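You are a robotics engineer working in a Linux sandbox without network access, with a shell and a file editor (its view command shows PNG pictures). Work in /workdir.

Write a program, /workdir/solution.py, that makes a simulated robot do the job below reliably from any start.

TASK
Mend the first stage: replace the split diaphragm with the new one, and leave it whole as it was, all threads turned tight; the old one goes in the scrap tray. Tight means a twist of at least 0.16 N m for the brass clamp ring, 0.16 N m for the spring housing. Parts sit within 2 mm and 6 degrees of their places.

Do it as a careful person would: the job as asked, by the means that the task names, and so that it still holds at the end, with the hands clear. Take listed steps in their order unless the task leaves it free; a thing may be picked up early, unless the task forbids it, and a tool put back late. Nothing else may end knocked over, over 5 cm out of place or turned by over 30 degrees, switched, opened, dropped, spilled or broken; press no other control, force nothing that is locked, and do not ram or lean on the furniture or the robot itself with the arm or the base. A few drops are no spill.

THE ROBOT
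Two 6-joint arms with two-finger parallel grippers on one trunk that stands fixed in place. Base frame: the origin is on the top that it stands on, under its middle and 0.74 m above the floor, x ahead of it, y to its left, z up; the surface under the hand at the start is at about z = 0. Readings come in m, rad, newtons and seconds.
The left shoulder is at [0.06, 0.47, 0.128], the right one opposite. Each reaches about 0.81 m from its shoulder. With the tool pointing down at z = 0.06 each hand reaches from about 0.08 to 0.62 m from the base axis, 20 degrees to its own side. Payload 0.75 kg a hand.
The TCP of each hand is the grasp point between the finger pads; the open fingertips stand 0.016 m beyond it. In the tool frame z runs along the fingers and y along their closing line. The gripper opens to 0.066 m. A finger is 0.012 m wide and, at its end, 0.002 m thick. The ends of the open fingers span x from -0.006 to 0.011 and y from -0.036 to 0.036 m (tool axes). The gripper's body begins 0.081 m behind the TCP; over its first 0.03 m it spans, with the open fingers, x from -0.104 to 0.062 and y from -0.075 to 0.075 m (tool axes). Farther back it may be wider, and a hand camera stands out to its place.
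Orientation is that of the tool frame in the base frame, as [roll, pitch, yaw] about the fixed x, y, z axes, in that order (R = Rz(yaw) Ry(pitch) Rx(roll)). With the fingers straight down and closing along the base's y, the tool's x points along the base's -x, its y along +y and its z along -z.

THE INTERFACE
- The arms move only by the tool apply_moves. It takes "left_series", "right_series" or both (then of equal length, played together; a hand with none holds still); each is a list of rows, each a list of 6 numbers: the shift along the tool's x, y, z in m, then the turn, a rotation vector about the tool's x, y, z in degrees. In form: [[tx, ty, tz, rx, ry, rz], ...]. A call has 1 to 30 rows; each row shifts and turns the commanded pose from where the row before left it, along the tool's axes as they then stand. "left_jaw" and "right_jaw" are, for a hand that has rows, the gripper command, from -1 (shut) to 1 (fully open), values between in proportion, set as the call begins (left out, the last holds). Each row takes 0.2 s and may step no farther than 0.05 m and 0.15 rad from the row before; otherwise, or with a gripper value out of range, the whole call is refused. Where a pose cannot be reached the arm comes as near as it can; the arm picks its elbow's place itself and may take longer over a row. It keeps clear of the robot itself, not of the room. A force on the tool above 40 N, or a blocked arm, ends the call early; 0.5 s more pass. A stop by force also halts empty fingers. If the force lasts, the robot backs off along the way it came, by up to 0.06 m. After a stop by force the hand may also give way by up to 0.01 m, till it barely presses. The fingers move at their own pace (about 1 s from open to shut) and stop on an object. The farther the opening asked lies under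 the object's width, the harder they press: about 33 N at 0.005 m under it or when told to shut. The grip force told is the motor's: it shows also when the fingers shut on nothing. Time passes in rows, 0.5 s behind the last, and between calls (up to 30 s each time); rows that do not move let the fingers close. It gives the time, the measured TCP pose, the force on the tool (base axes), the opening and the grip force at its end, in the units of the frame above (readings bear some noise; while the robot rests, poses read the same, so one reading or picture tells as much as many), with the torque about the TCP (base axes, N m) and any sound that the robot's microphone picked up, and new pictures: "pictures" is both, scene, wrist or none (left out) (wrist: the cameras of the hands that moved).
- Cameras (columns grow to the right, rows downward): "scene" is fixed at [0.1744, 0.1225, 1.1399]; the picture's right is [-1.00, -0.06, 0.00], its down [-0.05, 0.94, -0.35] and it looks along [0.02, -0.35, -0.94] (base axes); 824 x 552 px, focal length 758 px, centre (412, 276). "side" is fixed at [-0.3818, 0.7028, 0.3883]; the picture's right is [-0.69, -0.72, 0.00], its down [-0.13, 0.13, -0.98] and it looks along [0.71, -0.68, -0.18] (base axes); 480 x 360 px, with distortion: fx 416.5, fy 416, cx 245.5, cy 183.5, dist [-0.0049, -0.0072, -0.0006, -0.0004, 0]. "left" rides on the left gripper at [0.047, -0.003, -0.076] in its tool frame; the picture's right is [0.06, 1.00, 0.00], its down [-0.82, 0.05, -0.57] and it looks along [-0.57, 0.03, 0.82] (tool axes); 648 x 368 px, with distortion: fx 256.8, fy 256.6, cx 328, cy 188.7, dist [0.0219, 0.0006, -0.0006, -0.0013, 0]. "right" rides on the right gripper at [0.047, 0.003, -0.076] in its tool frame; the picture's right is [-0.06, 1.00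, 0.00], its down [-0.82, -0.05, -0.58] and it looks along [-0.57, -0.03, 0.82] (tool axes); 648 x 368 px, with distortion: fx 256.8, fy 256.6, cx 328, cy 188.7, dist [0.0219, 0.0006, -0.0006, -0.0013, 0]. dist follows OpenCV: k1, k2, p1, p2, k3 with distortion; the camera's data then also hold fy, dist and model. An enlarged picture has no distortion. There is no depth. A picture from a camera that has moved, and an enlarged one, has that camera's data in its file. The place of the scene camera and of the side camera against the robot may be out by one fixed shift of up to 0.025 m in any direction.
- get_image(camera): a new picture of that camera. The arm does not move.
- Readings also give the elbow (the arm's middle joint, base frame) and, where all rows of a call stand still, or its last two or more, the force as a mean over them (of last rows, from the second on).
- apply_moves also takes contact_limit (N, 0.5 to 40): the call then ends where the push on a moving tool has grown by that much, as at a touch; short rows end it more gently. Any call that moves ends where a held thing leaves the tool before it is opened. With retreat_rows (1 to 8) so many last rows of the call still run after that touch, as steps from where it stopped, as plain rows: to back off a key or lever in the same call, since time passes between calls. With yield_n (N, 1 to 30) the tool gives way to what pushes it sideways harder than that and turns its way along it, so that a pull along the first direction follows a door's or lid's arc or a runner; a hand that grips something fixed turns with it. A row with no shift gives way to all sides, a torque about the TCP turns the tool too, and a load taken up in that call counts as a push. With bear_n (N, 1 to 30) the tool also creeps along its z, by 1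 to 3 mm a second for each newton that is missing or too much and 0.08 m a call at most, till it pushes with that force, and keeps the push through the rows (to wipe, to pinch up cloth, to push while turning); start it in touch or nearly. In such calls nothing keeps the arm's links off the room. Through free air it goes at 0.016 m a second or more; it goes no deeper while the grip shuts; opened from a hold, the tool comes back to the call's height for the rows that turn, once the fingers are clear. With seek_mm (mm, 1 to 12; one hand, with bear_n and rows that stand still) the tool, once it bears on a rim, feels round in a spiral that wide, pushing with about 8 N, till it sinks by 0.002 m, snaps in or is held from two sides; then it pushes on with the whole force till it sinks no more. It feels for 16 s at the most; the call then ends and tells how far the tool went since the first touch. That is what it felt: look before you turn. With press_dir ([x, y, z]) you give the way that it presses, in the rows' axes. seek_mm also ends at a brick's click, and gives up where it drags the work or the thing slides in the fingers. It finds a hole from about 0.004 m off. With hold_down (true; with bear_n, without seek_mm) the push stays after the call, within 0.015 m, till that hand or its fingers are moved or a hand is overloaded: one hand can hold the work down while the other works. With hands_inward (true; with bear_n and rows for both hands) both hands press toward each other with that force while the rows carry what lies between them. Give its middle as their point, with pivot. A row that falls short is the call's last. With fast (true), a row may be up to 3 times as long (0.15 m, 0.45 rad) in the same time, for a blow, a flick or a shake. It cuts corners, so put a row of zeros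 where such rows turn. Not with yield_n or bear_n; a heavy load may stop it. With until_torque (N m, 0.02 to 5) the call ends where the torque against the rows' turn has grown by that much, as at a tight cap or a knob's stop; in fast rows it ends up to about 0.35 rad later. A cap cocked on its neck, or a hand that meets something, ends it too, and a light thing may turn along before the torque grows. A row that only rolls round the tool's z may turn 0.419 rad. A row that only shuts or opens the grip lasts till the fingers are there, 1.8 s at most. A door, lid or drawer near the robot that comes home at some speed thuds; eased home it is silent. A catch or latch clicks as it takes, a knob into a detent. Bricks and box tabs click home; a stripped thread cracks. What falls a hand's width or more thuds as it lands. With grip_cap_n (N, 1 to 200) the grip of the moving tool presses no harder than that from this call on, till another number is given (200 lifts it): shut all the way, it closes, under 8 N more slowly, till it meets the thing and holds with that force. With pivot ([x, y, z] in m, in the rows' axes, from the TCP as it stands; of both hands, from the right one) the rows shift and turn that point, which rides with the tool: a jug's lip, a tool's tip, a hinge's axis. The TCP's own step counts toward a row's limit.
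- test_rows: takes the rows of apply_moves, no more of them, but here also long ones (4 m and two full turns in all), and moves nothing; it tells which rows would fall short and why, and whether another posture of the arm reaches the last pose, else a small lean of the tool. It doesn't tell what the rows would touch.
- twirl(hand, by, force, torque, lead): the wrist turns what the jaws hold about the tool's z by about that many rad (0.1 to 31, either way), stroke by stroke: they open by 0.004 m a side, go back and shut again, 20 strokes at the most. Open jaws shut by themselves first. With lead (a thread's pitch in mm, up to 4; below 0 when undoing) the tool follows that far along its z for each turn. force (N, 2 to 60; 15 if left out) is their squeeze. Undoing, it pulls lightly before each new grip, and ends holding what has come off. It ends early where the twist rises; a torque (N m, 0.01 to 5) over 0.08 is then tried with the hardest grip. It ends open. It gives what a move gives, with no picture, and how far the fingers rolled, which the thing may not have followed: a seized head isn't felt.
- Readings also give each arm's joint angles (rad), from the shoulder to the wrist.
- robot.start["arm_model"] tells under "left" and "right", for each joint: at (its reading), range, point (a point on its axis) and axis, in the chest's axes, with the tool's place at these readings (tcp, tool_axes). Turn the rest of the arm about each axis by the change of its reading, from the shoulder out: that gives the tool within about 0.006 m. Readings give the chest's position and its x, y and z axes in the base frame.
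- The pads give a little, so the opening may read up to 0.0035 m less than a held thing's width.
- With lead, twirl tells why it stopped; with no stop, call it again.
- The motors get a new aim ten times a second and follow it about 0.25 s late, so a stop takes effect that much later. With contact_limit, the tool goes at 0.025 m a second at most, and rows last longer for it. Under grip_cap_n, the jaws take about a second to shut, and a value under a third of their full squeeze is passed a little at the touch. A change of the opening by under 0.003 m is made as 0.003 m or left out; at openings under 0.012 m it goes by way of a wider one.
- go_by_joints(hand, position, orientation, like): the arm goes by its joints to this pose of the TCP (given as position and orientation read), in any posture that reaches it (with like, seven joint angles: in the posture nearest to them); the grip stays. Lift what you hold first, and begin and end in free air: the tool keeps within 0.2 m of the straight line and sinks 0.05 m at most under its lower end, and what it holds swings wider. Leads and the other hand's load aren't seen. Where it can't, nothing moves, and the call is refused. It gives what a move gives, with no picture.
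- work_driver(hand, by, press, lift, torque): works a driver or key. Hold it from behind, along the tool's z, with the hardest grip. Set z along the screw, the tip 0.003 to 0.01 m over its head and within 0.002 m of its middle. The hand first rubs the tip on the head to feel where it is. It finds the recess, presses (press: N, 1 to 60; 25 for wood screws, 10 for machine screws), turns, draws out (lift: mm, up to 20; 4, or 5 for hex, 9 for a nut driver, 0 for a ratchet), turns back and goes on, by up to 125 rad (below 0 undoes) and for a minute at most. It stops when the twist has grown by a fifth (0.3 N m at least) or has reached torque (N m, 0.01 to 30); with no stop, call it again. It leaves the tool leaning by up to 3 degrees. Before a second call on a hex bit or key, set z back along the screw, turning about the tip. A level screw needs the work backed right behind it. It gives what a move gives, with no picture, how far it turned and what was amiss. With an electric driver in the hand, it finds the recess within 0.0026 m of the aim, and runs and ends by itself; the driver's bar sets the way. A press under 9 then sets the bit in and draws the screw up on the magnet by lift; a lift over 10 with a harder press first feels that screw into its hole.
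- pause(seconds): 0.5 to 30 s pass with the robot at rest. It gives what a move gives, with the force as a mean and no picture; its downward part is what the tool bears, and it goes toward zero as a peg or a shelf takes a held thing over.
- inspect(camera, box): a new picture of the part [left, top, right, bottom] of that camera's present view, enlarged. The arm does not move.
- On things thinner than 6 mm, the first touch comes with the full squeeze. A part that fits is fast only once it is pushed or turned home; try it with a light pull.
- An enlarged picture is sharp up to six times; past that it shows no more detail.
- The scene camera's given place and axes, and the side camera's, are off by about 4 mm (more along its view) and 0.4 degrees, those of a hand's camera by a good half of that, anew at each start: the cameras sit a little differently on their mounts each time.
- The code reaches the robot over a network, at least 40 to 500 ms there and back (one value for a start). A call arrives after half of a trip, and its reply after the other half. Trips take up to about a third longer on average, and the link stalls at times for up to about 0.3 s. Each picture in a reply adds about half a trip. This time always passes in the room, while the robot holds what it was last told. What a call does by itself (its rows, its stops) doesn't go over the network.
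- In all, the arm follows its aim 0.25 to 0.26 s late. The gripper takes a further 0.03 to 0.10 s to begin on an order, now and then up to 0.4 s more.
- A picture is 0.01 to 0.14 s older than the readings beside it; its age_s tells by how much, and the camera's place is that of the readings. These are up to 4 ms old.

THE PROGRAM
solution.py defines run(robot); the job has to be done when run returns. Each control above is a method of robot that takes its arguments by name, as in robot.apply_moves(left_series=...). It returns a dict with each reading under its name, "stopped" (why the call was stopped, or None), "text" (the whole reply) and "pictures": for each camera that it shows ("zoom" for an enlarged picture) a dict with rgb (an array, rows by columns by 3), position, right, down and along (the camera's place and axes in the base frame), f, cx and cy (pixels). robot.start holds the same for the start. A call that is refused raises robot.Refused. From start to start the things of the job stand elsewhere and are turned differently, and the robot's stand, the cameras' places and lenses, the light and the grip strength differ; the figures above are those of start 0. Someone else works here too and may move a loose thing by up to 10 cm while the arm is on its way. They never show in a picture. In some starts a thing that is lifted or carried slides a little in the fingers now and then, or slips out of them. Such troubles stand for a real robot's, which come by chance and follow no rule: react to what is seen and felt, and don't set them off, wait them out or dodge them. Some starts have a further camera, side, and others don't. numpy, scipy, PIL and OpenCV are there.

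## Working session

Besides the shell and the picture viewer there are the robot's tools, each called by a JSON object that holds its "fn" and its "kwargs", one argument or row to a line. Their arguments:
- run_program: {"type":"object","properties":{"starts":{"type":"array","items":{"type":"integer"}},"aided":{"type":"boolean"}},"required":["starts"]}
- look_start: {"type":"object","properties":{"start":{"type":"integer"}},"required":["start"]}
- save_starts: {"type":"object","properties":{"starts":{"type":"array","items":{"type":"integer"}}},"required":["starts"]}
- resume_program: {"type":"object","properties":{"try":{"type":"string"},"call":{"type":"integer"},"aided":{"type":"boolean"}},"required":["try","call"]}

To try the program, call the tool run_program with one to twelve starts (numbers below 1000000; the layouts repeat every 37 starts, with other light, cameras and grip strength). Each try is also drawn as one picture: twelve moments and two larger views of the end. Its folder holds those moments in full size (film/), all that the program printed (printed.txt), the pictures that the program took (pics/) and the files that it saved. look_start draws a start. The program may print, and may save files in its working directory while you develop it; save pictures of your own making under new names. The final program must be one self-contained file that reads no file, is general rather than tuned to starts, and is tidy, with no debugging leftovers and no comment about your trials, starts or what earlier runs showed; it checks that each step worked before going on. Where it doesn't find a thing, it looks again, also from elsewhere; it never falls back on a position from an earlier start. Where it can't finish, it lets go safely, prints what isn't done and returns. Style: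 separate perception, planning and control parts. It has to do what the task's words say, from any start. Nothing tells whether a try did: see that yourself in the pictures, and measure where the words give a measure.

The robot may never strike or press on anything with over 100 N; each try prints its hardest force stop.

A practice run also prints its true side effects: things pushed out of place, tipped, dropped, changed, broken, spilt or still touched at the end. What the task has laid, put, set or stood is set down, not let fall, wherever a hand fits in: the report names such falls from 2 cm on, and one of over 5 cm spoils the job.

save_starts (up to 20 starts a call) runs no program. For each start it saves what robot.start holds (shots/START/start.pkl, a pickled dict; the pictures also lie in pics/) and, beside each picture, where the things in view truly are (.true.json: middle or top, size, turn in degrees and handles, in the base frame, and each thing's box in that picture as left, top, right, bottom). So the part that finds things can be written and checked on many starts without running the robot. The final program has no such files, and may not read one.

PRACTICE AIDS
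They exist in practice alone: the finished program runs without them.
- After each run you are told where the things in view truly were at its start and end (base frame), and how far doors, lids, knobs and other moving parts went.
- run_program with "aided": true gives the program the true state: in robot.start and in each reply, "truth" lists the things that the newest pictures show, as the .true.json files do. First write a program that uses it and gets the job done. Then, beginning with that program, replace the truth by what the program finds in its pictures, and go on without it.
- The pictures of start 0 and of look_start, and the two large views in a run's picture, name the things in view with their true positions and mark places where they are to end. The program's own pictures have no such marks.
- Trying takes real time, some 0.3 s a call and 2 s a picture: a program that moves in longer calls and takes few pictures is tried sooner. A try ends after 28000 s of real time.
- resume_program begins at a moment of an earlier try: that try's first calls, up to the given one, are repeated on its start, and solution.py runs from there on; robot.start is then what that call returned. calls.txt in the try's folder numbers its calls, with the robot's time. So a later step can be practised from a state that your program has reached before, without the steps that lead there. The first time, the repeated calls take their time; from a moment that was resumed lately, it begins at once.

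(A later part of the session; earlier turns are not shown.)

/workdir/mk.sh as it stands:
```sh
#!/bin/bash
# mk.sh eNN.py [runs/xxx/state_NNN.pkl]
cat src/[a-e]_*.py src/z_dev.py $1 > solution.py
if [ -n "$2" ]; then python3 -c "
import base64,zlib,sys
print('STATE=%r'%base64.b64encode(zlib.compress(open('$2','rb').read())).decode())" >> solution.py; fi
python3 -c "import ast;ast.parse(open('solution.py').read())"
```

```bash
cd /workdir && cat src/c_plan.py src/d_ctl.py
```

```text
# =============================================================================
# Planning
# =============================================================================

@dataclass(frozen=True)
class Part:
    """A part of the first stage.  Heights are those of its underside over the table."""
    name: str
    shape: Shape
    radius: float
    height: float
    seat: float          # where it sits when all is put together
    entry: float         # where, coming down, it begins to go into or over what is below
    below: float         # the top of what is below it
    width: float         # between the fingers
    hold: float          # fingertips over its underside
    thread: float = 0.0  # how far it goes down on its thread
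    squeeze: float = 200.0  # N, at the most

    @property
    def tips(self):
        """Where its axis passes the fingertips, in the tool frame: on the roll axis if it is to be turned."""
        return np.array([0.9 * MM if self.thread else 3.9 * MM, 0.0, FINGERTIP])

    @property
    def full_turn(self):
        """The angle between loose and tight."""
        return self.thread / LEAD

    def outline(self, place, margin=5 * MM):
        return np.vstack([place + ring_points(self.radius + margin, z, 12)[0] for z in (0, self.height)])


def part_in_mm(name, shape, *lengths):
    return Part(name, shape, *(length * MM for length in lengths))


LEAD = 1.5 * MM / (2 * np.pi)  # of both threads, per radian
OLD_DIAPHRAGM = part_in_mm("split diaphragm", DIAPHRAGM_SHAPE, 13, 13, 85, 90, 90, 8, 7.7)
NEW_DIAPHRAGM = replace(OLD_DIAPHRAGM, name="new diaphragm")
THRUST_RING = part_in_mm("thrust ring", THRUST_RING_SHAPE, 12.5, 8, 88, 90, 98, 25, 4.4)
CLAMP_RING = part_in_mm("clamp ring", CLAMP_RING_SHAPE, 19, 18, 82, 94, 98, 38, 3.0, 4.5)
PAD = part_in_mm("spring pad", PAD_SHAPE, 8.5, 18, 94, 100, 100, 10, 10.5)
SPRING = part_in_mm("spring with its guide", SPRING_SHAPE, 10, 36, 102, 112, 112, 18, 4.0)
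HOUSING = part_in_mm("spring housing", HOUSING_SHAPE, 24, 71.3, 72.4, 100, 138, 48, 14.0, 6.0)
# On its side the housing is reckoned from its neck, and held so lightly that it swings upright.
LYING_HOUSING = replace(HOUSING, shape=LYING_SHAPE, radius=62 * MM, height=40 * MM, width=31 * MM, hold=-6 * MM,
                        thread=0.0, squeeze=3.5)
UPPER_PARTS = [THRUST_RING, CLAMP_RING, PAD, SPRING, HOUSING]
PARKING_ORDER = [SPRING, THRUST_RING, PAD, CLAMP_RING, HOUSING]

# The hand as boxes, each from a height over the fingertips up: height, tool x from, to, half y.
HAND = np.array([(0, -12, 16, 40), (20, -16, 22, 55), (45, -25, 30, 70),
                 (65, -30, 70, 78), (93, -107, 70, 78)]) * MM
FITTINGS = 70 * MM, 75 * MM                   # how far out and up those on the body reach
BEYOND = 0.14                                 # from the holder to the tall things that stand behind it
BESIDE = 0.09                                 # from the holder to the white board on its right
LEANS = (0.0, 0.25, -0.25, 0.45, -0.45, 0.7, -0.7)
LOOKOUT = np.array([0.27, -0.10, 0.26])       # the left end of the line from which the hand looks down on the table
LOOKOUT_RANGE = (0.14, -0.62), (0.38, 0.06)   # what it can aim at from there


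@dataclass
class Obstacle:
    place: np.ndarray
    radius: float
    height: float


def hand_clearance(place, yaw, tip_height, obstacles):
    """The least level distance between the hand over this place and the obstacles."""
    least, axes = 1.0, pointing_down(yaw)
    for obstacle in obstacles:
        x, y, _ = axes.T @ at_height(obstacle.place[:2] - place[:2], 0.0)
        for start, back, front, half in HAND:
            if tip_height + start < obstacle.height + 2 * MM:
                least = min(least, np.hypot(max(back - x, x - front, 0), max(abs(y) - half, 0)) - obstacle.radius)
    return least


def hand_points(width):
    """Points all over the hand's underside, from between its fingertips, when these are round something."""
    tips = [(x, side * (width / 2 + y), 0.0) for x in (-6 * MM, 6 * MM) for y in (0.0, 12 * MM) for side in (-1, 1)]
    return np.array(tips + [(x, y, 6 * MM - start) for start, back, front, half in HAND[1:]
                            for x in np.linspace(back, front, 14) for y in np.linspace(-half, half, 14)])


def lookouts(near):
    """Poses of the tool (place, lean) for looking round a place, each with the point that it looks at.

    They take in ever farther parts of the table, and then all of them once more from aside.
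    """
    aims = np.unique(np.clip(near[:2] + lattice(2.0, 1.0)[:, :2] * [0.11, 0.17], *LOOKOUT_RANGE), axis=0)
    for aside, (x, y) in itertools.product((0.0, 0.12), sorted(aims, key=lambda aim: norm(aim - near[:2]))):
        place = np.minimum(LOOKOUT, [1.0, y, 1.0])
        place[1] += np.copysign(aside, np.mean(LOOKOUT_RANGE, axis=0)[1] - y)
        yield place, ((LOOKOUT[0] + 0.03 - x) / 0.3, 0.0), np.array([x, y, 0.0])


def within(points, frame, half):
    """Which points lie over a level rectangle; frame is its (x, y, yaw)."""
    local = (points[..., :2] - frame[:2]) @ about_z(frame[2])[:2, :2]
    return np.all(np.abs(local) < half, axis=-1)


class Bench:
    """What is known of the things on the table, and where that leaves room."""

    def __init__(self, shoulder):
        self.shoulder = shoulder[:2]
        self.holder = self.tray = None               # (x, y, yaw)
        self.off_centre = np.zeros(2)                # the body's axis from the middle of the holder's plate
        self.stack = [OLD_DIAPHRAGM] + UPPER_PARTS   # what is on the body, from the bottom up
        self.undone = 0.0                            # how far the uppermost part is turned from tight
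        self.places = {}                             # where the other parts were last
        self.spots = {}                              # where they are to stand when off the body

    @property
    def axis(self):
        return self.holder[:2] + self.off_centre

    @property
    def top(self):
        return max([OLD_DIAPHRAGM.below] + [self.height_of(part) + part.height for part in self.stack])

    def height_of(self, part):
        """Of the underside of a part on the body."""
        return part.seat + (np.clip(LEAD * self.undone, 0.0, part.thread) if part is self.stack[-1] else 0.0)

    def holder_outline(self):
        corners = np.array([[1, 1, 0], [1, -1, 0], [-1, 1, 0], [-1, -1, 0]]) * np.r_[PLATE_HALF + 4 * MM, 0]
        return in_base(self.holder, np.vstack([corners + PLATE_TOP * UP, ring_points(0.02, self.top, 8)[0]]))

    def ground(self, points, obstacles=(), margin=0.0):
        """The height of what is under each of these points, or within a margin of that."""
        heights = np.zeros(len(points))
        heights[within(points, self.tray, TRAY_HALF + margin)] = TRAY_RIM
        heights[within(points, self.tray, TRAY_HALF - 6 * MM - margin)] = TRAY_FLOOR
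        heights[within(points, self.holder, PLATE_HALF + margin)] = PLATE_TOP
        heights[points[:, 0] > self.holder[0] + BEYOND - margin] = 0.2
        for thing in obstacles:
            near = np.linalg.norm(points[:, :2] - thing.place[:2], axis=1) < thing.radius + margin
            heights[near] = np.maximum(heights[near], thing.height)
        return heights

    def standing_places(self, part, middle, reach):
        """A fine grid of the places round a point at which a lost part could stand."""
        points = at_height(middle, 0.0) + lattice(reach, 2 * MM)
        points[:, 2] = self.ground(points, self.obstacles(part), part.radius / 2)
        return points[np.isin(points[:, 2], (0.0, TRAY_FLOOR, PLATE_TOP))]

    def obstacles(self, *but):
        """What stands up from the table: the first stage, the robot itself and all loose parts but these."""
        return ([Obstacle(self.holder, 26 * MM, self.top), Obstacle(self.shoulder, 0.105, 0.12),
                 Obstacle(np.zeros(2), 0.09, 0.4)]
                + [Obstacle(place, part.radius, place[2] + part.height)
                   for part, place in self.places.items() if part not in but])

    def usual_yaw(self, place):
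        """The hand's turn at a place.

        The fingers close across the arm, the way in which it moves most exactly, except
        where the hand's body would then reach out to what stands beyond the holder.
        """
        if place[0] > self.holder[0] - 0.035 and abs(place[1] - self.holder[1]) > 0.1:
            return np.copysign(np.pi / 2, place[1] - self.holder[1])
        away = place[:2] - self.shoulder
        return float(np.arctan2(away[1], away[0]))

    def holds_for(self, part, form, place, tilt, without=None):
        """The ways (yaw, lean) in which the hand has room to take a part in the form that it has, the best first.

        The fingers have to close square to the part's axis.  If that lies, the hand had
        best lean toward its top, so that coming upright helps to raise the part.  One of
        the other parts may be left out of the reckoning.
        """
        usual = self.usual_yaw(place)
        if form is part:
            holds = [(yaw, (lean, 0.0)) for yaw in usual + np.linspace(-2.4, 2.4, 17) for lean in LEANS]
        else:
            yaws = np.arctan2(-tilt[0], tilt[1]) + np.pi * np.array([-1, 0, 1])
            holds = [(yaw, lean) for yaw in yaws[abs(yaws) < np.pi] for lean in itertools.product(LEANS, LEANS)]
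        to_top = turn([tilt[0], tilt[1], 0.0])[:2, 2]
        holds.sort(key=lambda hold: 20 * norm(pointing_down(*hold)[:2, 2] + 0.25 * to_top) + abs(hold[0] - usual))
        hand, standing, free = hand_points(form.width), self.obstacles(part, without), []
        for margin, obstacles in ((3 * MM, standing + [Obstacle(self.holder, *FITTINGS)]), (-4 * MM, standing)):
            for hold in holds:
                points = place + form.hold * UP + hand @ pointing_down(*hold).T
                if hold not in free and np.all(points[:, 2] > self.ground(points, obstacles, margin) - 1.5 * MM):
                    free.append(hold)
        return free

    def parking_spots(self, part, away_from=None):
        """Spots where a part can stand and be taken again: first those nearest the holder, or farthest from a place.

        The other parts' spots have to stay within the hand's reach too.
        """
        taken = {other: spot for other, spot in self.spots.items() if other is not part}
        obstacles = [Obstacle(spot, other.radius, other.height) for other, spot in taken.items()]
        obstacles += [Obstacle(self.holder, *FITTINGS), Obstacle(self.holder, norm(PLATE_HALF), PLATE_TOP),
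                      Obstacle(self.tray, 66 * MM, TRAY_RIM)] + self.obstacles(part)
        grid = [np.array([x, y, 0.0]) for x in np.arange(0.12, 0.33, 0.01) for y in np.arange(-0.28, 0.06, 0.01)]
        grid.sort(key=lambda spot: norm(spot[:2] - self.holder[:2]) if away_from is None else -norm(spot - away_from))
        for margin, spot in itertools.product((10 * MM, 3 * MM), grid):
            itself = [Obstacle(spot, part.radius, part.height)]
            if (all(norm(spot[:2] - thing.place[:2]) > part.radius + thing.radius + margin for thing in obstacles)
                    and hand_clearance(spot, self.usual_yaw(spot), part.hold - 3 * MM, obstacles) > margin
                    and all(hand_clearance(place, self.usual_yaw(place), other.hold - 3 * MM, itself) > margin
                            for other, place in taken.items())):
                yield spot


# =============================================================================
# Control
# =============================================================================

ROLL_LIMIT = 2.88                         # of the wrist, either way
BLOCKED = 15.0                            # N beyond the joints' friction
EXACT = (0.35 * MM, 0.35 * MM, 1.0 * MM)  # leeways along the tool's axes
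LOOSELY = (2 * MM, 2 * MM, 1 * MM)


def row_between(pose, goal):
    """The row of apply_moves that leads from one pose (place, axes) to another."""
    shift, twist = pose[1].T @ (goal[0] - pose[0]), turn_vector(pose[1].T @ goal[1])
    return [float(v) for v in np.r_[shift, np.degrees(twist)]]


class Arm:
    """Moves the true tool to wanted poses, in spite of the joints' offsets and friction.

    A joint follows its command only once that lies a certain play ahead of it, so each
    command is the wanted reading plus the joint's sag plus its play on the side to which
    it has to go.  The sag is learnt anew from every move through free air.
    """

    PLAY = np.array([2.5, 15.0, 8.5, 2.5, 5.5, 4.0]) * 1e-3
    LATTICE = np.array(list(itertools.product(np.linspace(-1, 1, 17), repeat=3)))

    def __init__(self, robot):
        self.robot = robot
        self.chain = Chain(robot.start)
        self.rig = Rig(self.chain, robot.start)
        self._note(robot.start)
        self.command = self.joints.copy()
        self.sag = np.zeros(6)
        self.side = np.zeros(6)
        self.lean = UPRIGHT
        self.drag = 5.0     # the upward force that friction alone gives on the way down
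        self.gripped = 0.0  # the opening at which the fingers took hold of something

    # ---- readings ----

    def _call(self, control, **arguments):
        try:
            return getattr(self.robot, control)(**arguments)
        except self.robot.Refused as refusal:
            raise Trouble(f"the robot refused a call: {refusal}") from refusal

    def _note(self, reading):
        self.reading = reading
        angles = np.array(reading["right_joint angles"], float)[Chain.MOVING]
        tcp, axes = read_pose(reading)
        halfway = turn(turn_vector(self.chain.forward(angles)[1] @ axes.T) / 2) @ axes
        self.joints = self.chain.inverse(tcp, halfway, angles)

    @property
    def opening(self):
        return self.reading["right_gripper_width"]

    @property
    def push(self):
        """The upward force on the tool, with the joints' friction in it."""
        return self.reading["right_contact_force"][2]

    @property
    def twist(self):
        """The torque with which the tool turns clockwise, with the wrist's friction in it."""
        return self.reading["right_torque"][2]

    @property
    def roll_angle(self):
        return self.joints[5]

    @property
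    def axes(self):
        return self.rig.tool(self.joints)[1]

    def where(self, point=(0.0, 0.0, 0.0)):
        """The place of a point that rides with the tool."""
        tcp, axes = self.rig.tool(self.joints)
        return tcp + axes @ point

    @property
    def tilt(self):
        """The tool's turn out of the upright, about the base's x and y."""
        return turn_vector(self.axes @ pointing_down(self.yaw).T)[:2]

    def in_tool(self, place):
        return self.axes.T @ (place - self.where())

    @property
    def yaw(self):
        closing, rough = self.axes[:, 1], self.joints[0] - self.joints[5]
        return rough + (np.arctan2(-closing[0], closing[1]) - rough + np.pi) % (2 * np.pi) - np.pi

    # ---- pictures ----

    def look(self, points=None):
        """A picture of the hand camera; given points, enlarged so that it just shows them."""
        if points is None:
            picture = self._call("get_image", camera="right")["pictures"]["right"]
        else:
            picture = self._call("inspect", camera="right", box=self._box(points))["pictures"]["zoom"]
        view = View(picture, self.rig, self.joints, self.opening + (3 * MM if self.gripped else 0.0))
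        self.joints = view.joints
        return view

    def _box(self, points):
        whole = self.rig.whole_view
        whole.joints = self.joints
        whole.place()
        size = np.array(whole.rgb.shape[1::-1], float)
        pixels = np.clip(whole.project(points), 0, size)
        low, high = pixels.min(axis=0), pixels.max(axis=0)
        half = size / 2 * np.clip(((high - low + 16) / size).max(), 1 / 6, 0.98)
        middle = np.clip((low + high) / 2, half, size - half)
        return [float(v) for v in np.r_[middle - half, middle + half]]

    # ---- commands ----

    def _apply(self, rows, command, **options):
        """One call of the robot, whose rows lead to this command; returns why it was stopped, or None."""
        self._note(self._call("apply_moves", right_series=rows, **options))
        stopped = self.reading["stopped"] or ("out of reach" if "out of reach" in self.reading["text"] else None)
        self.command = self.joints.copy() if stopped else command
        if stopped:
            self._note(self._call("apply_moves", right_series=[[0.0] * 6]))
        if self.opening < self.gripped - 4 * MM:
            self.gripped = 0.0
            raise Trouble("it slipped out of the fingers")
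        return stopped

    def _rows(self, last, command):
        """The rows that lead from one joint command to another, each with the command that it reaches."""
        if norm(command[:5] - last[:5]) < 1e-9:
            return [([0.0] * 5 + [float(np.degrees(command[5] - last[5]))], command)]
        row = row_between(self.chain.forward(last), self.chain.forward(command))
        if norm(row[:3]) < 0.048 and norm(row[3:]) < 8.0:
            return [(row, command)]
        return self._rows(last, (last + command) / 2) + self._rows((last + command) / 2, command)

    def _send(self, commands, opening=None, **options):
        """Play joint commands as rows."""
        if opening is not None:
            options["right_jaw"] = float(np.clip(2 * opening / FULL_OPENING - 1, -1, 1))
            self.gripped = 0.0
        rows, reached = zip(*sum(map(self._rows, [self.command] + commands, commands), []))
        for first in range(0, len(rows), 30):
            stopped = self._apply(list(rows[first:first + 30]), reached[first:first + 30][-1], **options)
            if stopped:
                raise Trouble(f"the arm stopped: {stopped}")

    def _learn(self, before, pushed):
        """After a free move: a joint that was pushed along trails by just its play."""
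        lag = self.command - self.joints - self.sag
        moved = pushed & ((self.joints - before) * self.side > 0.0015)
        self.sag += lag - np.where(moved, self.side * self.PLAY, np.clip(lag, -self.PLAY, self.PLAY))
        self.drag += np.clip(self.push - self.drag, -0.1, 1.0)

    def _follow(self, path, free=True, rest=1, **options):
        """Take the joints through these readings."""
        commands, command, held, pushed = [], self.command.copy(), self.joints.copy(), np.zeros(6, bool)
        before = held
        for wanted in path:
            step = wanted - held
            goes = np.abs(step) > np.where(np.sign(step) == self.side, 1e-6, 0.1 * self.PLAY)
            before = np.where(goes & (np.sign(step) != self.side), held, before)
            self.side = np.where(goes, np.sign(step), self.side)
            held = np.where(goes, wanted, held)
            command = np.where(goes, wanted + self.sag + self.side * self.PLAY, command)
            commands.append(command)
            pushed |= goes
        self._send(commands + [command] * rest, **options)
        if free:
            self._learn(before, pushed)

    def travel(self, places, yaw=None, lean=None, point=(0.0, 0.0, 0.0), pace=0.04, **options):
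        """Take a point of the tool along straight lines through the places.

        For a large turn the wrist rolls first, unless that would tip what the leaning hand holds.
        """
        yaw = self.yaw if yaw is None else yaw
        self.lean = self.lean if lean is None else lean
        path, joints = [], self.joints
        if abs(yaw - self.yaw) > 0.5 and (self.lean == UPRIGHT or not self.gripped):
            goal = np.clip(joints[5] + self.yaw - yaw, -ROLL_LIMIT, ROLL_LIMIT)
            count = int(abs(goal - joints[5]) / 0.38) + 1
            path = [np.r_[joints[:5], roll] for roll in np.linspace(joints[5], goal, count + 1)[1:]]
            joints = path[-1]
        place, axes = self.rig.tool(joints)
        place, last_axes = place + axes @ point, pointing_down(yaw, self.lean)
        for goal in np.atleast_2d(places):
            twist = turn_vector(last_axes @ axes.T)
            count = int(max(norm(goal - place) / pace, norm(twist) / 0.09)) + 1
            shares = np.cumsum([0.5] + [1.0] * (count - 1) + [0.5]) / count if count > 1 else [1.0]
            for share in shares:
                between = turn(share * twist) @ axes
                joints = self.rig.joints_for(place + share * (goal - place) - between @ point, between, joints)
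                path.append(joints)
            place, axes = goal, last_axes
        self._follow(path, **options)

    def step(self, place, point, leeway=EXACT, free=True, **options):
        """A short, exact move: the plain shift that, by the joints' play, ends nearest.

        The leeway tells, along each of the tool's axes, how large a miss is all right.
        """
        scale = np.zeros((5, 6))
        scale[:3, :3], scale[3:, 3:5] = self.axes.T / np.array(leeway)[:, None], np.eye(2) / 0.025
        effect = scale @ self.chain.jacobian(self.joints + self.rig.offsets, point)
        glide = np.linalg.inv(self.chain.jacobian(self.command))[:, :3]
        lag = np.clip(self.command - self.joints - self.sag, -self.PLAY, self.PLAY)
        shift = straight = place - self.where(point)
        wanted = scale @ np.r_[straight, turn_vector(pointing_down(self.yaw, self.lean) @ self.axes.T)]
        reversal = (0.25 * self.PLAY * np.linalg.norm(effect, axis=0)) ** 2
        for size in (8 * MM, 2.5 * MM, 0.6 * MM):
            shifts = shift + size * self.LATTICE
            ahead = lag + shifts @ glide.T
            moves = ahead - np.clip(ahead, -self.PLAY, self.PLAY)
            costs = (np.sum((moves @ effect.T - wanted) ** 2, axis=1) + (moves * self.side < 0) @ reversal
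                     + np.sum((shifts - straight) ** 2, axis=1) / (10 * MM) ** 2)
            shift, move = shifts[costs.argmin()], moves[costs.argmin()]
        before = self.joints
        self.side = np.where(move != 0, np.sign(move), self.side)
        self.shift(shift, **options)
        if free:
            if self.push > self.drag + BLOCKED:
                raise Trouble("something is in the hand's way")
            self._learn(before, move != 0)

    def shift(self, shift, **options):
        """Shift the command as it is, without turning it."""
        position, axes = self.chain.forward(self.command)
        count = int(norm(shift) / (3 * MM)) + 1
        commands = [self.chain.inverse(position + shift * (k + 1) / count, axes, self.command) for k in range(count)]
        self._send(commands + commands[-1:], **options)

    def is_at(self, place, point, leeway):
        return bool(np.all(np.abs(self.in_tool(place) - point) < leeway))

    def approach(self, place, point, leeway=EXACT, **options):
        """Come down on a place in ever shorter steps; tells whether it got within the leeway."""
        for height in (10 * MM, 5 * MM, 2 * MM):
            if self.where(point)[2] - place[2] > height + 2 * MM:
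                self.step(place + height * UP, point, **options)
        for _ in range(4):
            if self.is_at(place, point, leeway):
                return True
            self.step(place, point, leeway, **options)
        return self.is_at(place, point, leeway)

    def press(self, place, point, leeway=EXACT, firmly=False):
        """Go down along the upright through a place until the tool bears on something.

        Returns False if it has passed the place's height without that.
        """
        stalls, stride = 0, 2 * MM
        for _ in range(50):
            before = self.where(point)[2]
            if before < place[2]:
                return False
            self.step(at_height(place, before - stride), point, leeway, free=False)
            sunk, push = (before - self.where(point)[2]) / stride, self.push - self.drag
            stalls = stalls + 1 if sunk < 0.25 and push > -3 else 0
            if push > (14 if firmly else 9 if sunk > 0.6 else 3.5) or stalls == 3:
                return True
        raise Trouble("the hand does not come down")

    def ease_over(self, place, point):
        """Bring a point of the tool over a place, easing off what it bears on."""
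        for _ in range(4):
            goal = at_height(place, self.where(point)[2] + 0.6 * MM)
            if self.is_at(goal, point, np.array([0.5, 0.5, 1.0]) * MM):
                return
            self.step(goal, point, free=False)

    def lift(self, height, pace=0.015, **options):
        """Straight up, with the tool turned as it is."""
        tcp, axes = self.rig.tool(self.joints)
        count = int(abs(height) / pace) + 1
        path = [self.rig.joints_for(tcp + height * (k + 1) / count * UP, axes, self.joints) for k in range(count)]
        self._follow(path, **options)

    def roll(self, angle, rise=0.0, pace=0.38, **options):
        """Turn the tool about its own axis, and let it rise meanwhile; tells whether it was stopped."""
        count = int(abs(angle) / pace) + 1
        row = [0.0, 0.0, float(-rise / count), 0.0, 0.0, float(np.degrees(angle / count))]
        position, axes = self.chain.forward(self.command)
        command = self.chain.inverse(position - rise * axes[:, 2], axes, self.command)
        command[5] += angle
        return bool(self._apply([row] * count, command, **options))

    def relax(self, rows=1, **options):
        """Put the command amid each joint's play, so that the tool presses on nothing."""
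        self._send([self.joints + self.sag] * rows, **options)

    def can_reach(self, tips, yaw, lean=UPRIGHT, margin=0.0):
        """Ask the robot whether the fingertips can come down on a place, also if it is a margin nearer the trunk."""
        poses, joints, axes = [self.chain.forward(self.command)], self.joints, pointing_down(yaw, lean)
        try:
            for nearer, height in ((margin, 0.18), (margin, 0.12), (margin, 0.06), (margin, 0.0), (0.0, 0.0)):
                joints = self.rig.joints_for(tips - FINGERTIP * axes[:, 2] + [-nearer, 0.0, height], axes, joints)
                poses.append(self.chain.forward(joints))
            rows = [row_between(first, second) for first, second in zip(poses, poses[1:])]
            return "fall short" not in self._call("test_rows", right_series=rows)["text"]
        except Trouble:
            return False

    def set_jaws(self, opening, **options):
        self._send([self.command], opening=opening, **options)

    def shut(self, width):
        """Close the fingers on something of about this width."""
        for _ in range(2):
            if self.reading["right_grasp_force"] < 10:
                self.set_jaws(0.0)
        if abs(self.opening - width) > 3 * MM:
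            raise Trouble("the fingers did not close on it as they should")
        self.gripped = self.opening
```

```bash
cd /workdir && ls runs | awk -F_ '{print $NF}' | sort -u | tr '\n' ' '; echo; ls runs | tail -30; cat e20.py; cat src/z_dev.py | head -80
```

```text
start0 start1 start10 start11 start111 start112 start113 start114 start115 start116 start117 start118 start119 start12 start120 start121 start122 start123 start124 start125 start126 start127 start128 start129 start13 start130 start14 start148 start149 start15 start150 start151 start16 start17 start18 start19 start2 start20 start21 start22 start23 start24 start25 start26 start27 start28 start29 start3 start37 start4 start40 start41 start44 start47 start49 start5 start50 start53 start56 start6 start7 start74 start75 start76 start77 start78 start79 start8 start80 start81 start82 start83 start84 start85 start86 start87 start88 start89 start9 start90 start91 start92 start93 
049_start150
049_start151
050_start20
050_start21
050_start22
050_start23
050_start24
050_start25
050_start26
050_start27
050_start28
050_start29
051_start111
051_start112
051_start116
051_start122
051_start126
051_start27
052_start111
052_start113
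052_start116
052_start122
052_start128
052_start27
053_start111
053_start113
053_start115
053_start122
053_start128
053_start27
def main(r):
    job=Job(r); r.job=job; go_on(job,0)


import pickle, contextlib, traceback, base64, zlib, sys, io
np.set_printoptions(precision=3, suppress=True, linewidth=200)
STATE=None
PARTS={p.name:p for p in [OLD_DIAPHRAGM,NEW_DIAPHRAGM]+UPPER_PARTS}
NAMES={'split diaphragm':['split diaphragm'],'new diaphragm':['new diaphragm'],'thrust ring':['white thrust ring'],'clamp ring':['brass clamp ring'],'spring pad':['black spring pad'],'spring with its guide':['main spring','red spring guide'],'spring housing':['spring housing']}
def chain_names():
    f=sys._getframe(2); out=[]
    while f:
        n=f.f_code.co_name
        if n in('main','go_on','run','attempt'): break
        if not n.startswith(('_','<')) and n not in('g','shift','wrapped','turn_part'): out.append(n)
        f=f.f_back
    return '.'.join(out[::-1][-3:])
class Log:
    def __init__(self, robot):
        self._r=robot; self.start=robot.start; self.Refused=robot.Refused; self.log=[('start',{},self._strip(robot.start))]; self.n=0; self.truth={}; self._tr(robot.start); self.job=None; self.pending=None; self.fits=[]
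    def _tr(self,r):
        for t in r.get('truth',[]) or []:
            o=self.truth.get(t['name']); self.truth[t['name']]=t
            if o and 'centre' in t and t['name'] not in sum(NAMES.values(),[]) and (norm(np.array(o['centre'])-t['centre'])>0.0025 or abs(o.get('yaw',0)-t.get('yaw',0))>3): print(f"!! #{self.n} MOVED {t['name']} {o['centre']} {o.get('yaw')} -> {t['centre']} {t.get('yaw')}")
    def _strip(self,r):
        d={k:v for k,v in r.items() if k!='pictures'}
        d['pictures']={c:{k:v for k,v in p.items() if k!='rgb'} for c,p in (r.get('pictures') or {}).items()}
        return d
    def __getattr__(self,name):
        f=getattr(self._r,name)
        def g(**k):
            r=f(**k); self.n+=1; self._tr(r)
            d=self._strip(r); d['by']=chain_names()
            if self.job is not None: d['rig']=self.job.arm.rig.errors.copy()
            self.log.append((name,k,d))
            for c,p in (r.get('pictures') or {}).items(): cv2.imwrite(f'c{self.n:03d}_{c}.png',p['rgb'][:,:,::-1])
            if name=='apply_moves' and self.job is not None:
                a=self.job.arm; a._note(r); tell(self.job,d['by'])
            return r
        return g
    def save(self): pickle.dump(self.log,open('log.pkl','wb')); pickle.dump(self.fits,open('fits.pkl','wb'))
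def extra(r):
    return ' | '.join(l for l in r['text'].split('\n') if not l.startswith(('left_','right_','chest','time_s','right joints','truth')))[:300]
def tell(job,tag):
    a=job.arm; r=a.reading; rv=np.degrees(turn_vector(a.axes@pointing_down(a.yaw).T)); point=job.point if job.held else (0,0,FINGERTIP)
    print(f"#{a.robot.n} {tag} t={r['time_s']:.0f} {'p' if job.held else 'tips'}={(a.where(point)*1e3).round(1)} tilt={rv[:2].round(1)} j6={a.joints[5]:.2f} F={[round(f) for f in r['right_contact_force']]} Tz={r['right_torque'][2]} w={r['right_gripper_width']*1e3:.1f} {extra(r)}")
def truth_of(r,names):
    now={t['name']:t for t in r.log[-1][2].get('truth',[])}
    return ' ; '.join(f"{n.split()[0]} {[round(v*1e3) for v in now[n]['centre'][:2]+now[n]['foot_top_z'][:1]]} y{now[n]['yaw']:.0f} t{now[n]['tilt']}" for n in names if n in now)
LOG=None
def spy(name,show):
    f=globals()[name]
    def wrapped(*a,**k):
        out=f(*a,**k); show(out,*a,**k); return out
    globals()[name]=wrapped
def show_fit(f,view,shape,guess,**k):
    fr=sys._getframe(2); part=None
    while fr and part is None: part=fr.f_locals.get('part'); fr=fr.f_back
    by=chain_names()
    LOG.fits.append(dict(n=LOG.n,part=part.name,by=by,guess=guess,k={a:b for a,b in k.items() if a!='others'},place=f.place,tilt=f.tilt,share=f.share,holder=LOG.job.bench.holder,stack=[p.name for p in LOG.job.bench.stack]))
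    print(f"  #{LOG.n} fit {by} {part.name[:12]} d={((f.place-guess)*1e3).round(1)} at {(f.place*1e3).round(1)} tilt={np.degrees(f.tilt).round(1)} share={f.share:.2f} | {truth_of(LOG,NAMES[part.name]+['first stage body'])}")
spy('fit_shape',show_fit)
spy('follow_holder',lambda o,*a,**k: print(f'  #{LOG.n} holder {(o[0][:2]*1e3).round(1)} {o[0][2]:.3f} n={o[1]}'))
spy('calibrate',lambda o,rig,*a,**k: print(f'  #{LOG.n} calibrate {(o[0][:2]*1e3).round(1)} share={o[1]:.2f} {(rig.errors*1e3).round(1)}'))
spy('spot_outline',lambda o,*a,**k: print(f'  #{LOG.n} outline {[p.round(3).tolist() for p in o]} | '+truth_of(LOG,['scrap tray','first stage body','spring housing'])))
spy('spot_blue_disc',lambda o,*a,**k: print(f'  #{LOG.n} blue {o}'))
class Pk(pickle.Pickler):
    def persistent_id(self,o): return o.name if isinstance(o,Part) else None
class Un(pickle.Unpickler):
    def persistent_load(self,n): return PARTS[n]
def MARK(job,what,**k):
    a=job.arm; r=a.robot
    d=dict(job={n:v for n,v in vars(job).items() if n not in('arm','bench')},bench=vars(job.bench),arm={n:v for n,v in vars(a).items() if n not in('robot','chain','rig')},errors=a.rig.errors,start=r.log[0][2],n=r.n,stage=job.stage,what=what,k=k,truth=r.truth)
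    d['arm']['reading']=r._strip(a.reading)
    with open(f'state_{r.n:03d}.pkl','wb') as f: Pk(f).dump(d)
    print(f'== mark {r.n} {what} stage {job.stage}')
def restore(r):
    d=Un(io.BytesIO(zlib.decompress(base64.b64decode(STATE)))).load()
    s=dict(d['start']); s['pictures']={'right':dict(s['pictures']['right'],rgb=np.zeros((368,648,3),np.uint8))}
    r.start=s; r.log=[('start',{},d['start'])]+[('old',{},{})]*d['n']; r.n=d['n']; r.truth=d['truth']
    job=Job(r); vars(job).update(d['job']); vars(job.bench).update(d['bench']); vars(job.arm).update(d['arm']); job.arm.rig.errors=d['errors']; r.job=job
    return job,d
```

```bash
cd /workdir && ./mk.sh e20.py
```

```text
(no output)
```

{"fn": "run_program", "kwargs": {
  "starts": [164,165,166,167,168,169,170,171,172,173,174,175],
  "aided": true
}}

```text
start 164: the program ran to its end; ended at 757 s after 482 calls; force stops 0; side effects: none; picture: runs/054_start164/film.png
truly, at the start (base frame, m): first stage body middle [0.28, -0.314, 0.045], turned -106.0 degrees; new diaphragm middle [0.281, -0.512, 0.023], turned -100.0 degrees; spring housing middle [0.28, -0.314, 0.108], turned -106.0 degrees; reducer scrap top [0.301, -0.146, 0.004], turned -84.0 degrees; first stage leaflet middle [0.493, -0.325, 0.133], turned -97.0 degrees; new part board middle [0.277, -0.511, 0.009], turned -100.0 degrees; scrap tray middle [0.301, -0.146, 0.011], turned -84.0 degrees; orange towel middle [0.247, 0.31, 0.019], its own corners [[0.218, 0.262, 0.003], [0.162, 0.346, 0.003], [0.197, 0.359, 0.04], [0.371, 0.226, 0.003]], 36% lying open
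truly, at the end (base frame, m): first stage body middle [0.28, -0.313, 0.045], turned -105.0 degrees; new diaphragm middle [0.28, -0.313, 0.091], turned 24.0 degrees; spring housing middle [0.28, -0.313, 0.108], turned 128.0 degrees; split diaphragm middle [0.289, -0.145, 0.01], turned -50.0 degrees; reducer scrap top [0.301, -0.146, 0.004], turned -84.0 degrees; first stage leaflet middle [0.493, -0.325, 0.133], turned -97.0 degrees; scrap tray middle [0.301, -0.146, 0.011], turned -84.0 degrees; orange towel middle [0.247, 0.31, 0.019], its own corners [[0.218, 0.262, 0.003], [0.162, 0.346, 0.003], [0.197, 0.359, 0.04], [0.371, 0.226, 0.003]], 36% lying open; new part board middle [0.278, -0.511, 0.009], turned -100.0 degrees

start 165: the program ran to its end; ended at 764 s after 501 calls; force stops 0; side effects: none; picture: runs/054_start165/film.png
truly, at the start (base frame, m): first stage body middle [0.264, -0.313, 0.045], turned -109.0 degrees; new diaphragm middle [0.264, -0.519, 0.023], turned -115.0 degrees; spring housing middle [0.264, -0.313, 0.108], turned -109.0 degrees; reducer scrap top [0.308, -0.137, 0.004], turned -93.0 degrees; first stage leaflet middle [0.484, -0.399, 0.133], turned -87.0 degrees; new part board middle [0.26, -0.517, 0.009], turned -115.0 degrees; orange towel middle [0.248, 0.31, 0.019], its own corners [[0.218, 0.262, 0.003], [0.162, 0.346, 0.003], [0.197, 0.359, 0.04], [0.371, 0.225, 0.003]], 36% lying open; scrap tray middle [0.308, -0.137, 0.011], turned -93.0 degrees
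truly, at the end (base frame, m): first stage body middle [0.263, -0.313, 0.045], turned -108.0 degrees; new diaphragm middle [0.263, -0.314, 0.091], turned 12.0 degrees; spring housing middle [0.263, -0.313, 0.108], turned 126.0 degrees; split diaphragm middle [0.298, -0.136, 0.01], turned -55.0 degrees; reducer scrap top [0.308, -0.136, 0.004], turned -93.0 degrees; first stage leaflet middle [0.484, -0.399, 0.133], turned -87.0 degrees; scrap tray middle [0.308, -0.136, 0.011], turned -93.0 degrees; new part board middle [0.26, -0.517, 0.009], turned -115.0 degrees; orange towel middle [0.248, 0.31, 0.019], its own corners [[0.218, 0.262, 0.003], [0.162, 0.346, 0.003], [0.197, 0.359, 0.04], [0.371, 0.225, 0.003]], 36% lying open

start 166: the program ran to its end; ended at 722 s after 483 calls; force stops 0; side effects: none; picture: runs/054_start166/film.png
truly, at the start (base frame, m): first stage body middle [0.283, -0.325, 0.045], turned -92.0 degrees; new diaphragm middle [0.289, -0.505, 0.023], turned -66.0 degrees; spring housing middle [0.283, -0.325, 0.108], turned -92.0 degrees; reducer scrap top [0.313, -0.112, 0.004], turned -77.0 degrees; orange towel middle [0.248, 0.31, 0.019], its own corners [[0.218, 0.262, 0.003], [0.162, 0.346, 0.003], [0.197, 0.359, 0.04], [0.371, 0.225, 0.003]], 36% lying open; first stage leaflet middle [0.501, -0.308, 0.133], turned -85.0 degrees; new part board middle [0.285, -0.507, 0.009], turned -66.0 degrees; scrap tray middle [0.313, -0.112, 0.011], turned -77.0 degrees
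truly, at the end (base frame, m): first stage body middle [0.283, -0.325, 0.045], turned -92.0 degrees; new diaphragm middle [0.284, -0.325, 0.091], turned 55.0 degrees; spring housing middle [0.283, -0.325, 0.108], turned 147.0 degrees; split diaphragm middle [0.301, -0.113, 0.01], turned -34.0 degrees; reducer scrap top [0.313, -0.112, 0.004], turned -77.0 degrees; first stage leaflet middle [0.501, -0.308, 0.133], turned -85.0 degrees; new part board middle [0.284, -0.507, 0.009], turned -66.0 degrees; scrap tray middle [0.313, -0.112, 0.011], turned -77.0 degrees; orange towel middle [0.248, 0.31, 0.019], its own corners [[0.218, 0.262, 0.003], [0.162, 0.346, 0.003], [0.197, 0.359, 0.04], [0.371, 0.225, 0.003]], 36% lying open

start 167: the program ran to its end; ended at 648 s after 489 calls; force stops 0; side effects: none; picture: runs/054_start167/film.png
truly, at the start (base frame, m): first stage body middle [0.28, -0.325, 0.045], turned -81.0 degrees; new diaphragm middle [0.284, -0.515, 0.023], turned -93.0 degrees; spring housing middle [0.28, -0.325, 0.108], turned -81.0 degrees; reducer scrap top [0.311, -0.146, 0.004], turned -85.0 degrees; first stage leaflet middle [0.485, -0.339, 0.133], turned -89.0 degrees; new part board middle [0.28, -0.515, 0.009], turned -93.0 degrees; orange towel middle [0.247, 0.31, 0.019], its own corners [[0.218, 0.262, 0.003], [0.162, 0.346, 0.003], [0.197, 0.359, 0.04], [0.371, 0.226, 0.003]], 36% lying open; scrap tray middle [0.311, -0.146, 0.011], turned -85.0 degrees
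truly, at the end (base frame, m): first stage body middle [0.28, -0.325, 0.045], turned -81.0 degrees; new diaphragm middle [0.28, -0.324, 0.091], turned 30.0 degrees; spring housing middle [0.28, -0.325, 0.108], turned 155.0 degrees; split diaphragm middle [0.3, -0.145, 0.01], turned -26.0 degrees; reducer scrap top [0.312, -0.145, 0.004], turned -85.0 degrees; first stage leaflet middle [0.485, -0.339, 0.133], turned -89.0 degrees; scrap tray middle [0.312, -0.145, 0.011], turned -85.0 degrees; new part board middle [0.279, -0.515, 0.009], turned -93.0 degrees; orange towel middle [0.247, 0.31, 0.019], its own corners [[0.218, 0.262, 0.003], [0.162, 0.346, 0.003], [0.197, 0.359, 0.04], [0.371, 0.226, 0.003]], 36% lying open

start 168: the program ran to its end; ended at 664 s after 484 calls; force stops 0; side effects: none; picture: runs/054_start168/film.png
truly, at the start (base frame, m): first stage body middle [0.266, -0.332, 0.045], turned -94.0 degrees; new diaphragm middle [0.28, -0.52, 0.023], turned -85.0 degrees; spring housing middle [0.266, -0.332, 0.108], turned -94.0 degrees; reducer scrap top [0.318, -0.132, 0.004], turned -68.0 degrees; first stage leaflet middle [0.505, -0.344, 0.133], turned -91.0 degrees; orange towel middle [0.247, 0.31, 0.019], its own corners [[0.218, 0.262, 0.003], [0.162, 0.346, 0.003], [0.197, 0.359, 0.04], [0.371, 0.226, 0.003]], 36% lying open; new part board middle [0.276, -0.52, 0.009], turned -85.0 degrees; scrap tray middle [0.318, -0.132, 0.011], turned -68.0 degrees
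truly, at the end (base frame, m): first stage body middle [0.266, -0.332, 0.045], turned -94.0 degrees; new diaphragm middle [0.266, -0.332, 0.091], turned 37.0 degrees; spring housing middle [0.266, -0.332, 0.108], turned 144.0 degrees; split diaphragm middle [0.309, -0.131, 0.01], turned -39.0 degrees; reducer scrap top [0.319, -0.131, 0.004], turned -68.0 degrees; first stage leaflet middle [0.505, -0.344, 0.133], turned -91.0 degrees; new part board middle [0.275, -0.52, 0.009], turned -85.0 degrees; scrap tray middle [0.319, -0.131, 0.011], turned -68.0 degrees; orange towel middle [0.247, 0.31, 0.019], its own corners [[0.218, 0.262, 0.003], [0.162, 0.346, 0.003], [0.197, 0.359, 0.04], [0.371, 0.226, 0.003]], 36% lying open

start 169: the program ran to its end; ended at 665 s after 509 calls; force stops 0; side effects: none; picture: runs/054_start169/film.png
truly, at the start (base frame, m): first stage body middle [0.288, -0.326, 0.045], turned -87.0 degrees; new diaphragm middle [0.251, -0.477, 0.023], turned -107.0 degrees; spring housing middle [0.288, -0.326, 0.108], turned -87.0 degrees; reducer scrap top [0.303, -0.151, 0.004], turned -73.0 degrees; first stage leaflet middle [0.51, -0.311, 0.133], turned -92.0 degrees; orange towel middle [0.248, 0.31, 0.019], its own corners [[0.218, 0.262, 0.003], [0.162, 0.346, 0.003], [0.197, 0.359, 0.04], [0.371, 0.225, 0.003]], 36% lying open; scrap tray middle [0.303, -0.151, 0.011], turned -73.0 degrees; new part board middle [0.247, -0.476, 0.009], turned -107.0 degrees
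truly, at the end (base frame, m): first stage body middle [0.287, -0.326, 0.045], turned -87.0 degrees; new diaphragm middle [0.287, -0.326, 0.091], turned -73.0 degrees; spring housing middle [0.287, -0.326, 0.108], turned 152.0 degrees; split diaphragm middle [0.294, -0.153, 0.01], turned -27.0 degrees; reducer scrap top [0.303, -0.151, 0.004], turned -73.0 degrees; first stage leaflet middle [0.51, -0.311, 0.133], turned -92.0 degrees; new part board middle [0.247, -0.476, 0.009], turned -107.0 degrees; scrap tray middle [0.303, -0.151, 0.011], turned -73.0 degrees; orange towel middle [0.248, 0.31, 0.019], its own corners [[0.218, 0.262, 0.003], [0.162, 0.346, 0.003], [0.197, 0.359, 0.04], [0.371, 0.225, 0.003]], 36% lying open

start 170: the program ran to its end; ended at 659 s after 465 calls; force stops 0; side effects: none; picture: runs/054_start170/film.png
truly, at the start (base frame, m): first stage body middle [0.273, -0.301, 0.045], turned -87.0 degrees; new diaphragm middle [0.256, -0.533, 0.023], turned -110.0 degrees; spring housing middle [0.273, -0.301, 0.108], turned -87.0 degrees; reducer scrap top [0.302, -0.13, 0.004], turned -84.0 degrees; first stage leaflet middle [0.491, -0.289, 0.133], turned -89.0 degrees; orange towel middle [0.247, 0.31, 0.019], its own corners [[0.218, 0.262, 0.003], [0.162, 0.346, 0.003], [0.197, 0.359, 0.04], [0.371, 0.226, 0.003]], 36% lying open; new part board middle [0.252, -0.532, 0.009], turned -110.0 degrees; scrap tray middle [0.302, -0.13, 0.011], turned -84.0 degrees
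truly, at the end (base frame, m): first stage body middle [0.272, -0.3, 0.045], turned -86.0 degrees; new diaphragm middle [0.272, -0.3, 0.091], turned 19.0 degrees; spring housing middle [0.272, -0.3, 0.108], turned 151.0 degrees; split diaphragm middle [0.292, -0.13, 0.01], turned -35.0 degrees; reducer scrap top [0.302, -0.129, 0.004], turned -84.0 degrees; first stage leaflet middle [0.491, -0.289, 0.133], turned -89.0 degrees; scrap tray middle [0.302, -0.129, 0.011], turned -84.0 degrees; new part board middle [0.252, -0.532, 0.009], turned -110.0 degrees; orange towel middle [0.247, 0.31, 0.019], its own corners [[0.218, 0.262, 0.003], [0.162, 0.346, 0.003], [0.197, 0.359, 0.04], [0.371, 0.226, 0.003]], 36% lying open

start 171: the program ran to its end; ended at 639 s after 482 calls; force stops 0; side effects: none; picture: runs/054_start171/film.png
truly, at the start (base frame, m): first stage body middle [0.284, -0.305, 0.045], turned -91.0 degrees; new diaphragm middle [0.289, -0.534, 0.023], turned -93.0 degrees; spring housing middle [0.284, -0.305, 0.108], turned -91.0 degrees; reducer scrap top [0.314, -0.135, 0.004], turned -65.0 degrees; orange towel middle [0.248, 0.31, 0.019], its own corners [[0.218, 0.262, 0.003], [0.162, 0.346, 0.003], [0.197, 0.359, 0.04], [0.371, 0.225, 0.003]], 36% lying open; first stage leaflet middle [0.511, -0.377, 0.133], turned -85.0 degrees; new part board middle [0.285, -0.534, 0.009], turned -93.0 degrees; scrap tray middle [0.314, -0.135, 0.011], turned -65.0 degrees
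truly, at the end (base frame, m): first stage body middle [0.283, -0.305, 0.045], turned -91.0 degrees; new diaphragm middle [0.284, -0.305, 0.091], turned 31.0 degrees; spring housing middle [0.283, -0.305, 0.108], turned 148.0 degrees; split diaphragm middle [0.302, -0.137, 0.01], turned -36.0 degrees; reducer scrap top [0.315, -0.135, 0.004], turned -65.0 degrees; first stage leaflet middle [0.511, -0.377, 0.133], turned -85.0 degrees; scrap tray middle [0.315, -0.135, 0.011], turned -65.0 degrees; new part board middle [0.285, -0.534, 0.009], turned -93.0 degrees; orange towel middle [0.248, 0.31, 0.019], its own corners [[0.218, 0.262, 0.003], [0.162, 0.346, 0.003], [0.197, 0.359, 0.04], [0.371, 0.225, 0.003]], 36% lying open

start 172: the program ran to its end; ended at 730 s after 517 calls; force stops 0; side effects: none; picture: runs/054_start172/film.png
truly, at the start (base frame, m): first stage body middle [0.266, -0.303, 0.045], turned -76.0 degrees; new diaphragm middle [0.276, -0.52, 0.023], turned -89.0 degrees; spring housing middle [0.266, -0.303, 0.108], turned -76.0 degrees; reducer scrap top [0.306, -0.129, 0.004], turned -92.0 degrees; first stage leaflet middle [0.496, -0.338, 0.133], turned -89.0 degrees; new part board middle [0.272, -0.521, 0.009], turned -89.0 degrees; orange towel middle [0.247, 0.31, 0.019], its own corners [[0.218, 0.262, 0.003], [0.162, 0.346, 0.003], [0.197, 0.359, 0.04], [0.371, 0.226, 0.003]], 36% lying open; scrap tray middle [0.306, -0.129, 0.011], turned -92.0 degrees
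truly, at the end (base frame, m): first stage body middle [0.266, -0.303, 0.045], turned -76.0 degrees; new diaphragm middle [0.266, -0.304, 0.091], turned 42.0 degrees; spring housing middle [0.266, -0.303, 0.108], turned 165.0 degrees; split diaphragm middle [0.292, -0.127, 0.01], turned -30.0 degrees; reducer scrap top [0.306, -0.128, 0.004], turned -92.0 degrees; first stage leaflet middle [0.496, -0.338, 0.133], turned -89.0 degrees; scrap tray middle [0.306, -0.128, 0.011], turned -92.0 degrees; orange towel middle [0.247, 0.31, 0.019], its own corners [[0.218, 0.262, 0.003], [0.162, 0.346, 0.003], [0.197, 0.359, 0.04], [0.371, 0.226, 0.003]], 36% lying open; new part board middle [0.272, -0.52, 0.009], turned -89.0 degrees

start 173: the program ran to its end; ended at 704 s after 498 calls; force stops 0; side effects: none; picture: runs/054_start173/film.png
truly, at the start (base frame, m): first stage body middle [0.282, -0.327, 0.045], turned -82.0 degrees; new diaphragm middle [0.308, -0.533, 0.023], turned -107.0 degrees; spring housing middle [0.282, -0.327, 0.108], turned -82.0 degrees; reducer scrap top [0.301, -0.142, 0.004], turned -74.0 degrees; first stage leaflet middle [0.509, -0.343, 0.133], turned -101.0 degrees; orange towel middle [0.247, 0.31, 0.019], its own corners [[0.218, 0.262, 0.003], [0.162, 0.346, 0.003], [0.197, 0.359, 0.04], [0.371, 0.226, 0.003]], 36% lying open; new part board middle [0.304, -0.532, 0.009], turned -107.0 degrees; scrap tray middle [0.301, -0.142, 0.011], turned -74.0 degrees
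truly, at the end (base frame, m): first stage body middle [0.28, -0.326, 0.045], turned -81.0 degrees; main spring middle [0.28, -0.325, 0.116], turned -83.0 degrees; red spring guide middle [0.28, -0.325, 0.131], turned -83.0 degrees; brass clamp ring middle [0.28, -0.326, 0.091], turned -171.0 degrees; spring housing middle [0.204, -0.069, 0.036], turned -136.0 degrees; scrap tray middle [0.301, -0.141, 0.011], turned -74.0 degrees; orange towel middle [0.247, 0.31, 0.019], its own corners [[0.218, 0.262, 0.003], [0.162, 0.346, 0.003], [0.197, 0.359, 0.04], [0.371, 0.226, 0.003]], 36% lying open; first stage leaflet middle [0.509, -0.343, 0.133], turned -101.0 degrees

start 174: the program ran to its end; ended at 726 s after 468 calls; force stops 0; side effects: none; picture: runs/054_start174/film.png
truly, at the start (base frame, m): first stage body middle [0.266, -0.308, 0.045], turned -87.0 degrees; new diaphragm middle [0.28, -0.468, 0.023], turned -103.0 degrees; spring housing middle [0.266, -0.308, 0.108], turned -87.0 degrees; reducer scrap top [0.304, -0.133, 0.004], turned -118.0 degrees; first stage leaflet middle [0.502, -0.356, 0.133], turned -90.0 degrees; new part board middle [0.276, -0.467, 0.009], turned -103.0 degrees; orange towel middle [0.247, 0.31, 0.019], its own corners [[0.218, 0.262, 0.003], [0.162, 0.346, 0.003], [0.197, 0.359, 0.04], [0.371, 0.226, 0.003]], 36% lying open
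truly, at the end (base frame, m): first stage body middle [0.266, -0.308, 0.045], turned -87.0 degrees; new diaphragm middle [0.266, -0.308, 0.091], turned 25.0 degrees; spring housing middle [0.266, -0.308, 0.108], turned 149.0 degrees; split diaphragm middle [0.294, -0.134, 0.01], turned -34.0 degrees; reducer scrap top [0.304, -0.133, 0.004], turned -118.0 degrees; first stage leaflet middle [0.502, -0.356, 0.133], turned -90.0 degrees; new part board middle [0.276, -0.467, 0.009], turned -103.0 degrees; scrap tray middle [0.304, -0.133, 0.011], turned -118.0 degrees; orange towel middle [0.247, 0.31, 0.019], its own corners [[0.218, 0.262, 0.003], [0.162, 0.346, 0.003], [0.197, 0.359, 0.04], [0.371, 0.226, 0.003]], 36% lying open

start 175: the program ran to its end; ended at 1845 s after 1428 calls; force stops 0; side effects: none; picture: runs/054_start175/film.png
truly, at the start (base frame, m): first stage body middle [0.267, -0.33, 0.045], turned -97.0 degrees; new diaphragm middle [0.275, -0.491, 0.023], turned -123.0 degrees; spring housing middle [0.267, -0.33, 0.108], turned -97.0 degrees; reducer scrap top [0.303, -0.131, 0.004], turned -84.0 degrees; new part board middle [0.272, -0.489, 0.009], turned -123.0 degrees; orange towel middle [0.247, 0.31, 0.019], its own corners [[0.218, 0.262, 0.003], [0.162, 0.346, 0.003], [0.197, 0.359, 0.04], [0.371, 0.226, 0.003]], 36% lying open; first stage leaflet middle [0.509, -0.264, 0.133], turned -96.0 degrees
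truly, at the end (base frame, m): first stage body middle [0.267, -0.33, 0.045], turned -97.0 degrees; new diaphragm middle [0.275, -0.491, 0.023], turned -123.0 degrees; brass clamp ring middle [0.267, -0.33, 0.091], turned -97.0 degrees; spring housing middle [0.256, -0.341, 0.123], turned -79.0 degrees; reducer scrap top [0.303, -0.131, 0.004], turned -84.0 degrees; scrap tray middle [0.303, -0.131, 0.011], turned -84.0 degrees; first stage leaflet middle [0.509, -0.264, 0.133], turned -96.0 degrees; orange towel middle [0.247, 0.31, 0.019], its own corners [[0.218, 0.262, 0.003], [0.162, 0.346, 0.003], [0.197, 0.359, 0.04], [0.371, 0.226, 0.003]], 36% lying open; new part board middle [0.272, -0.489, 0.009], turned -123.0 degrees
```

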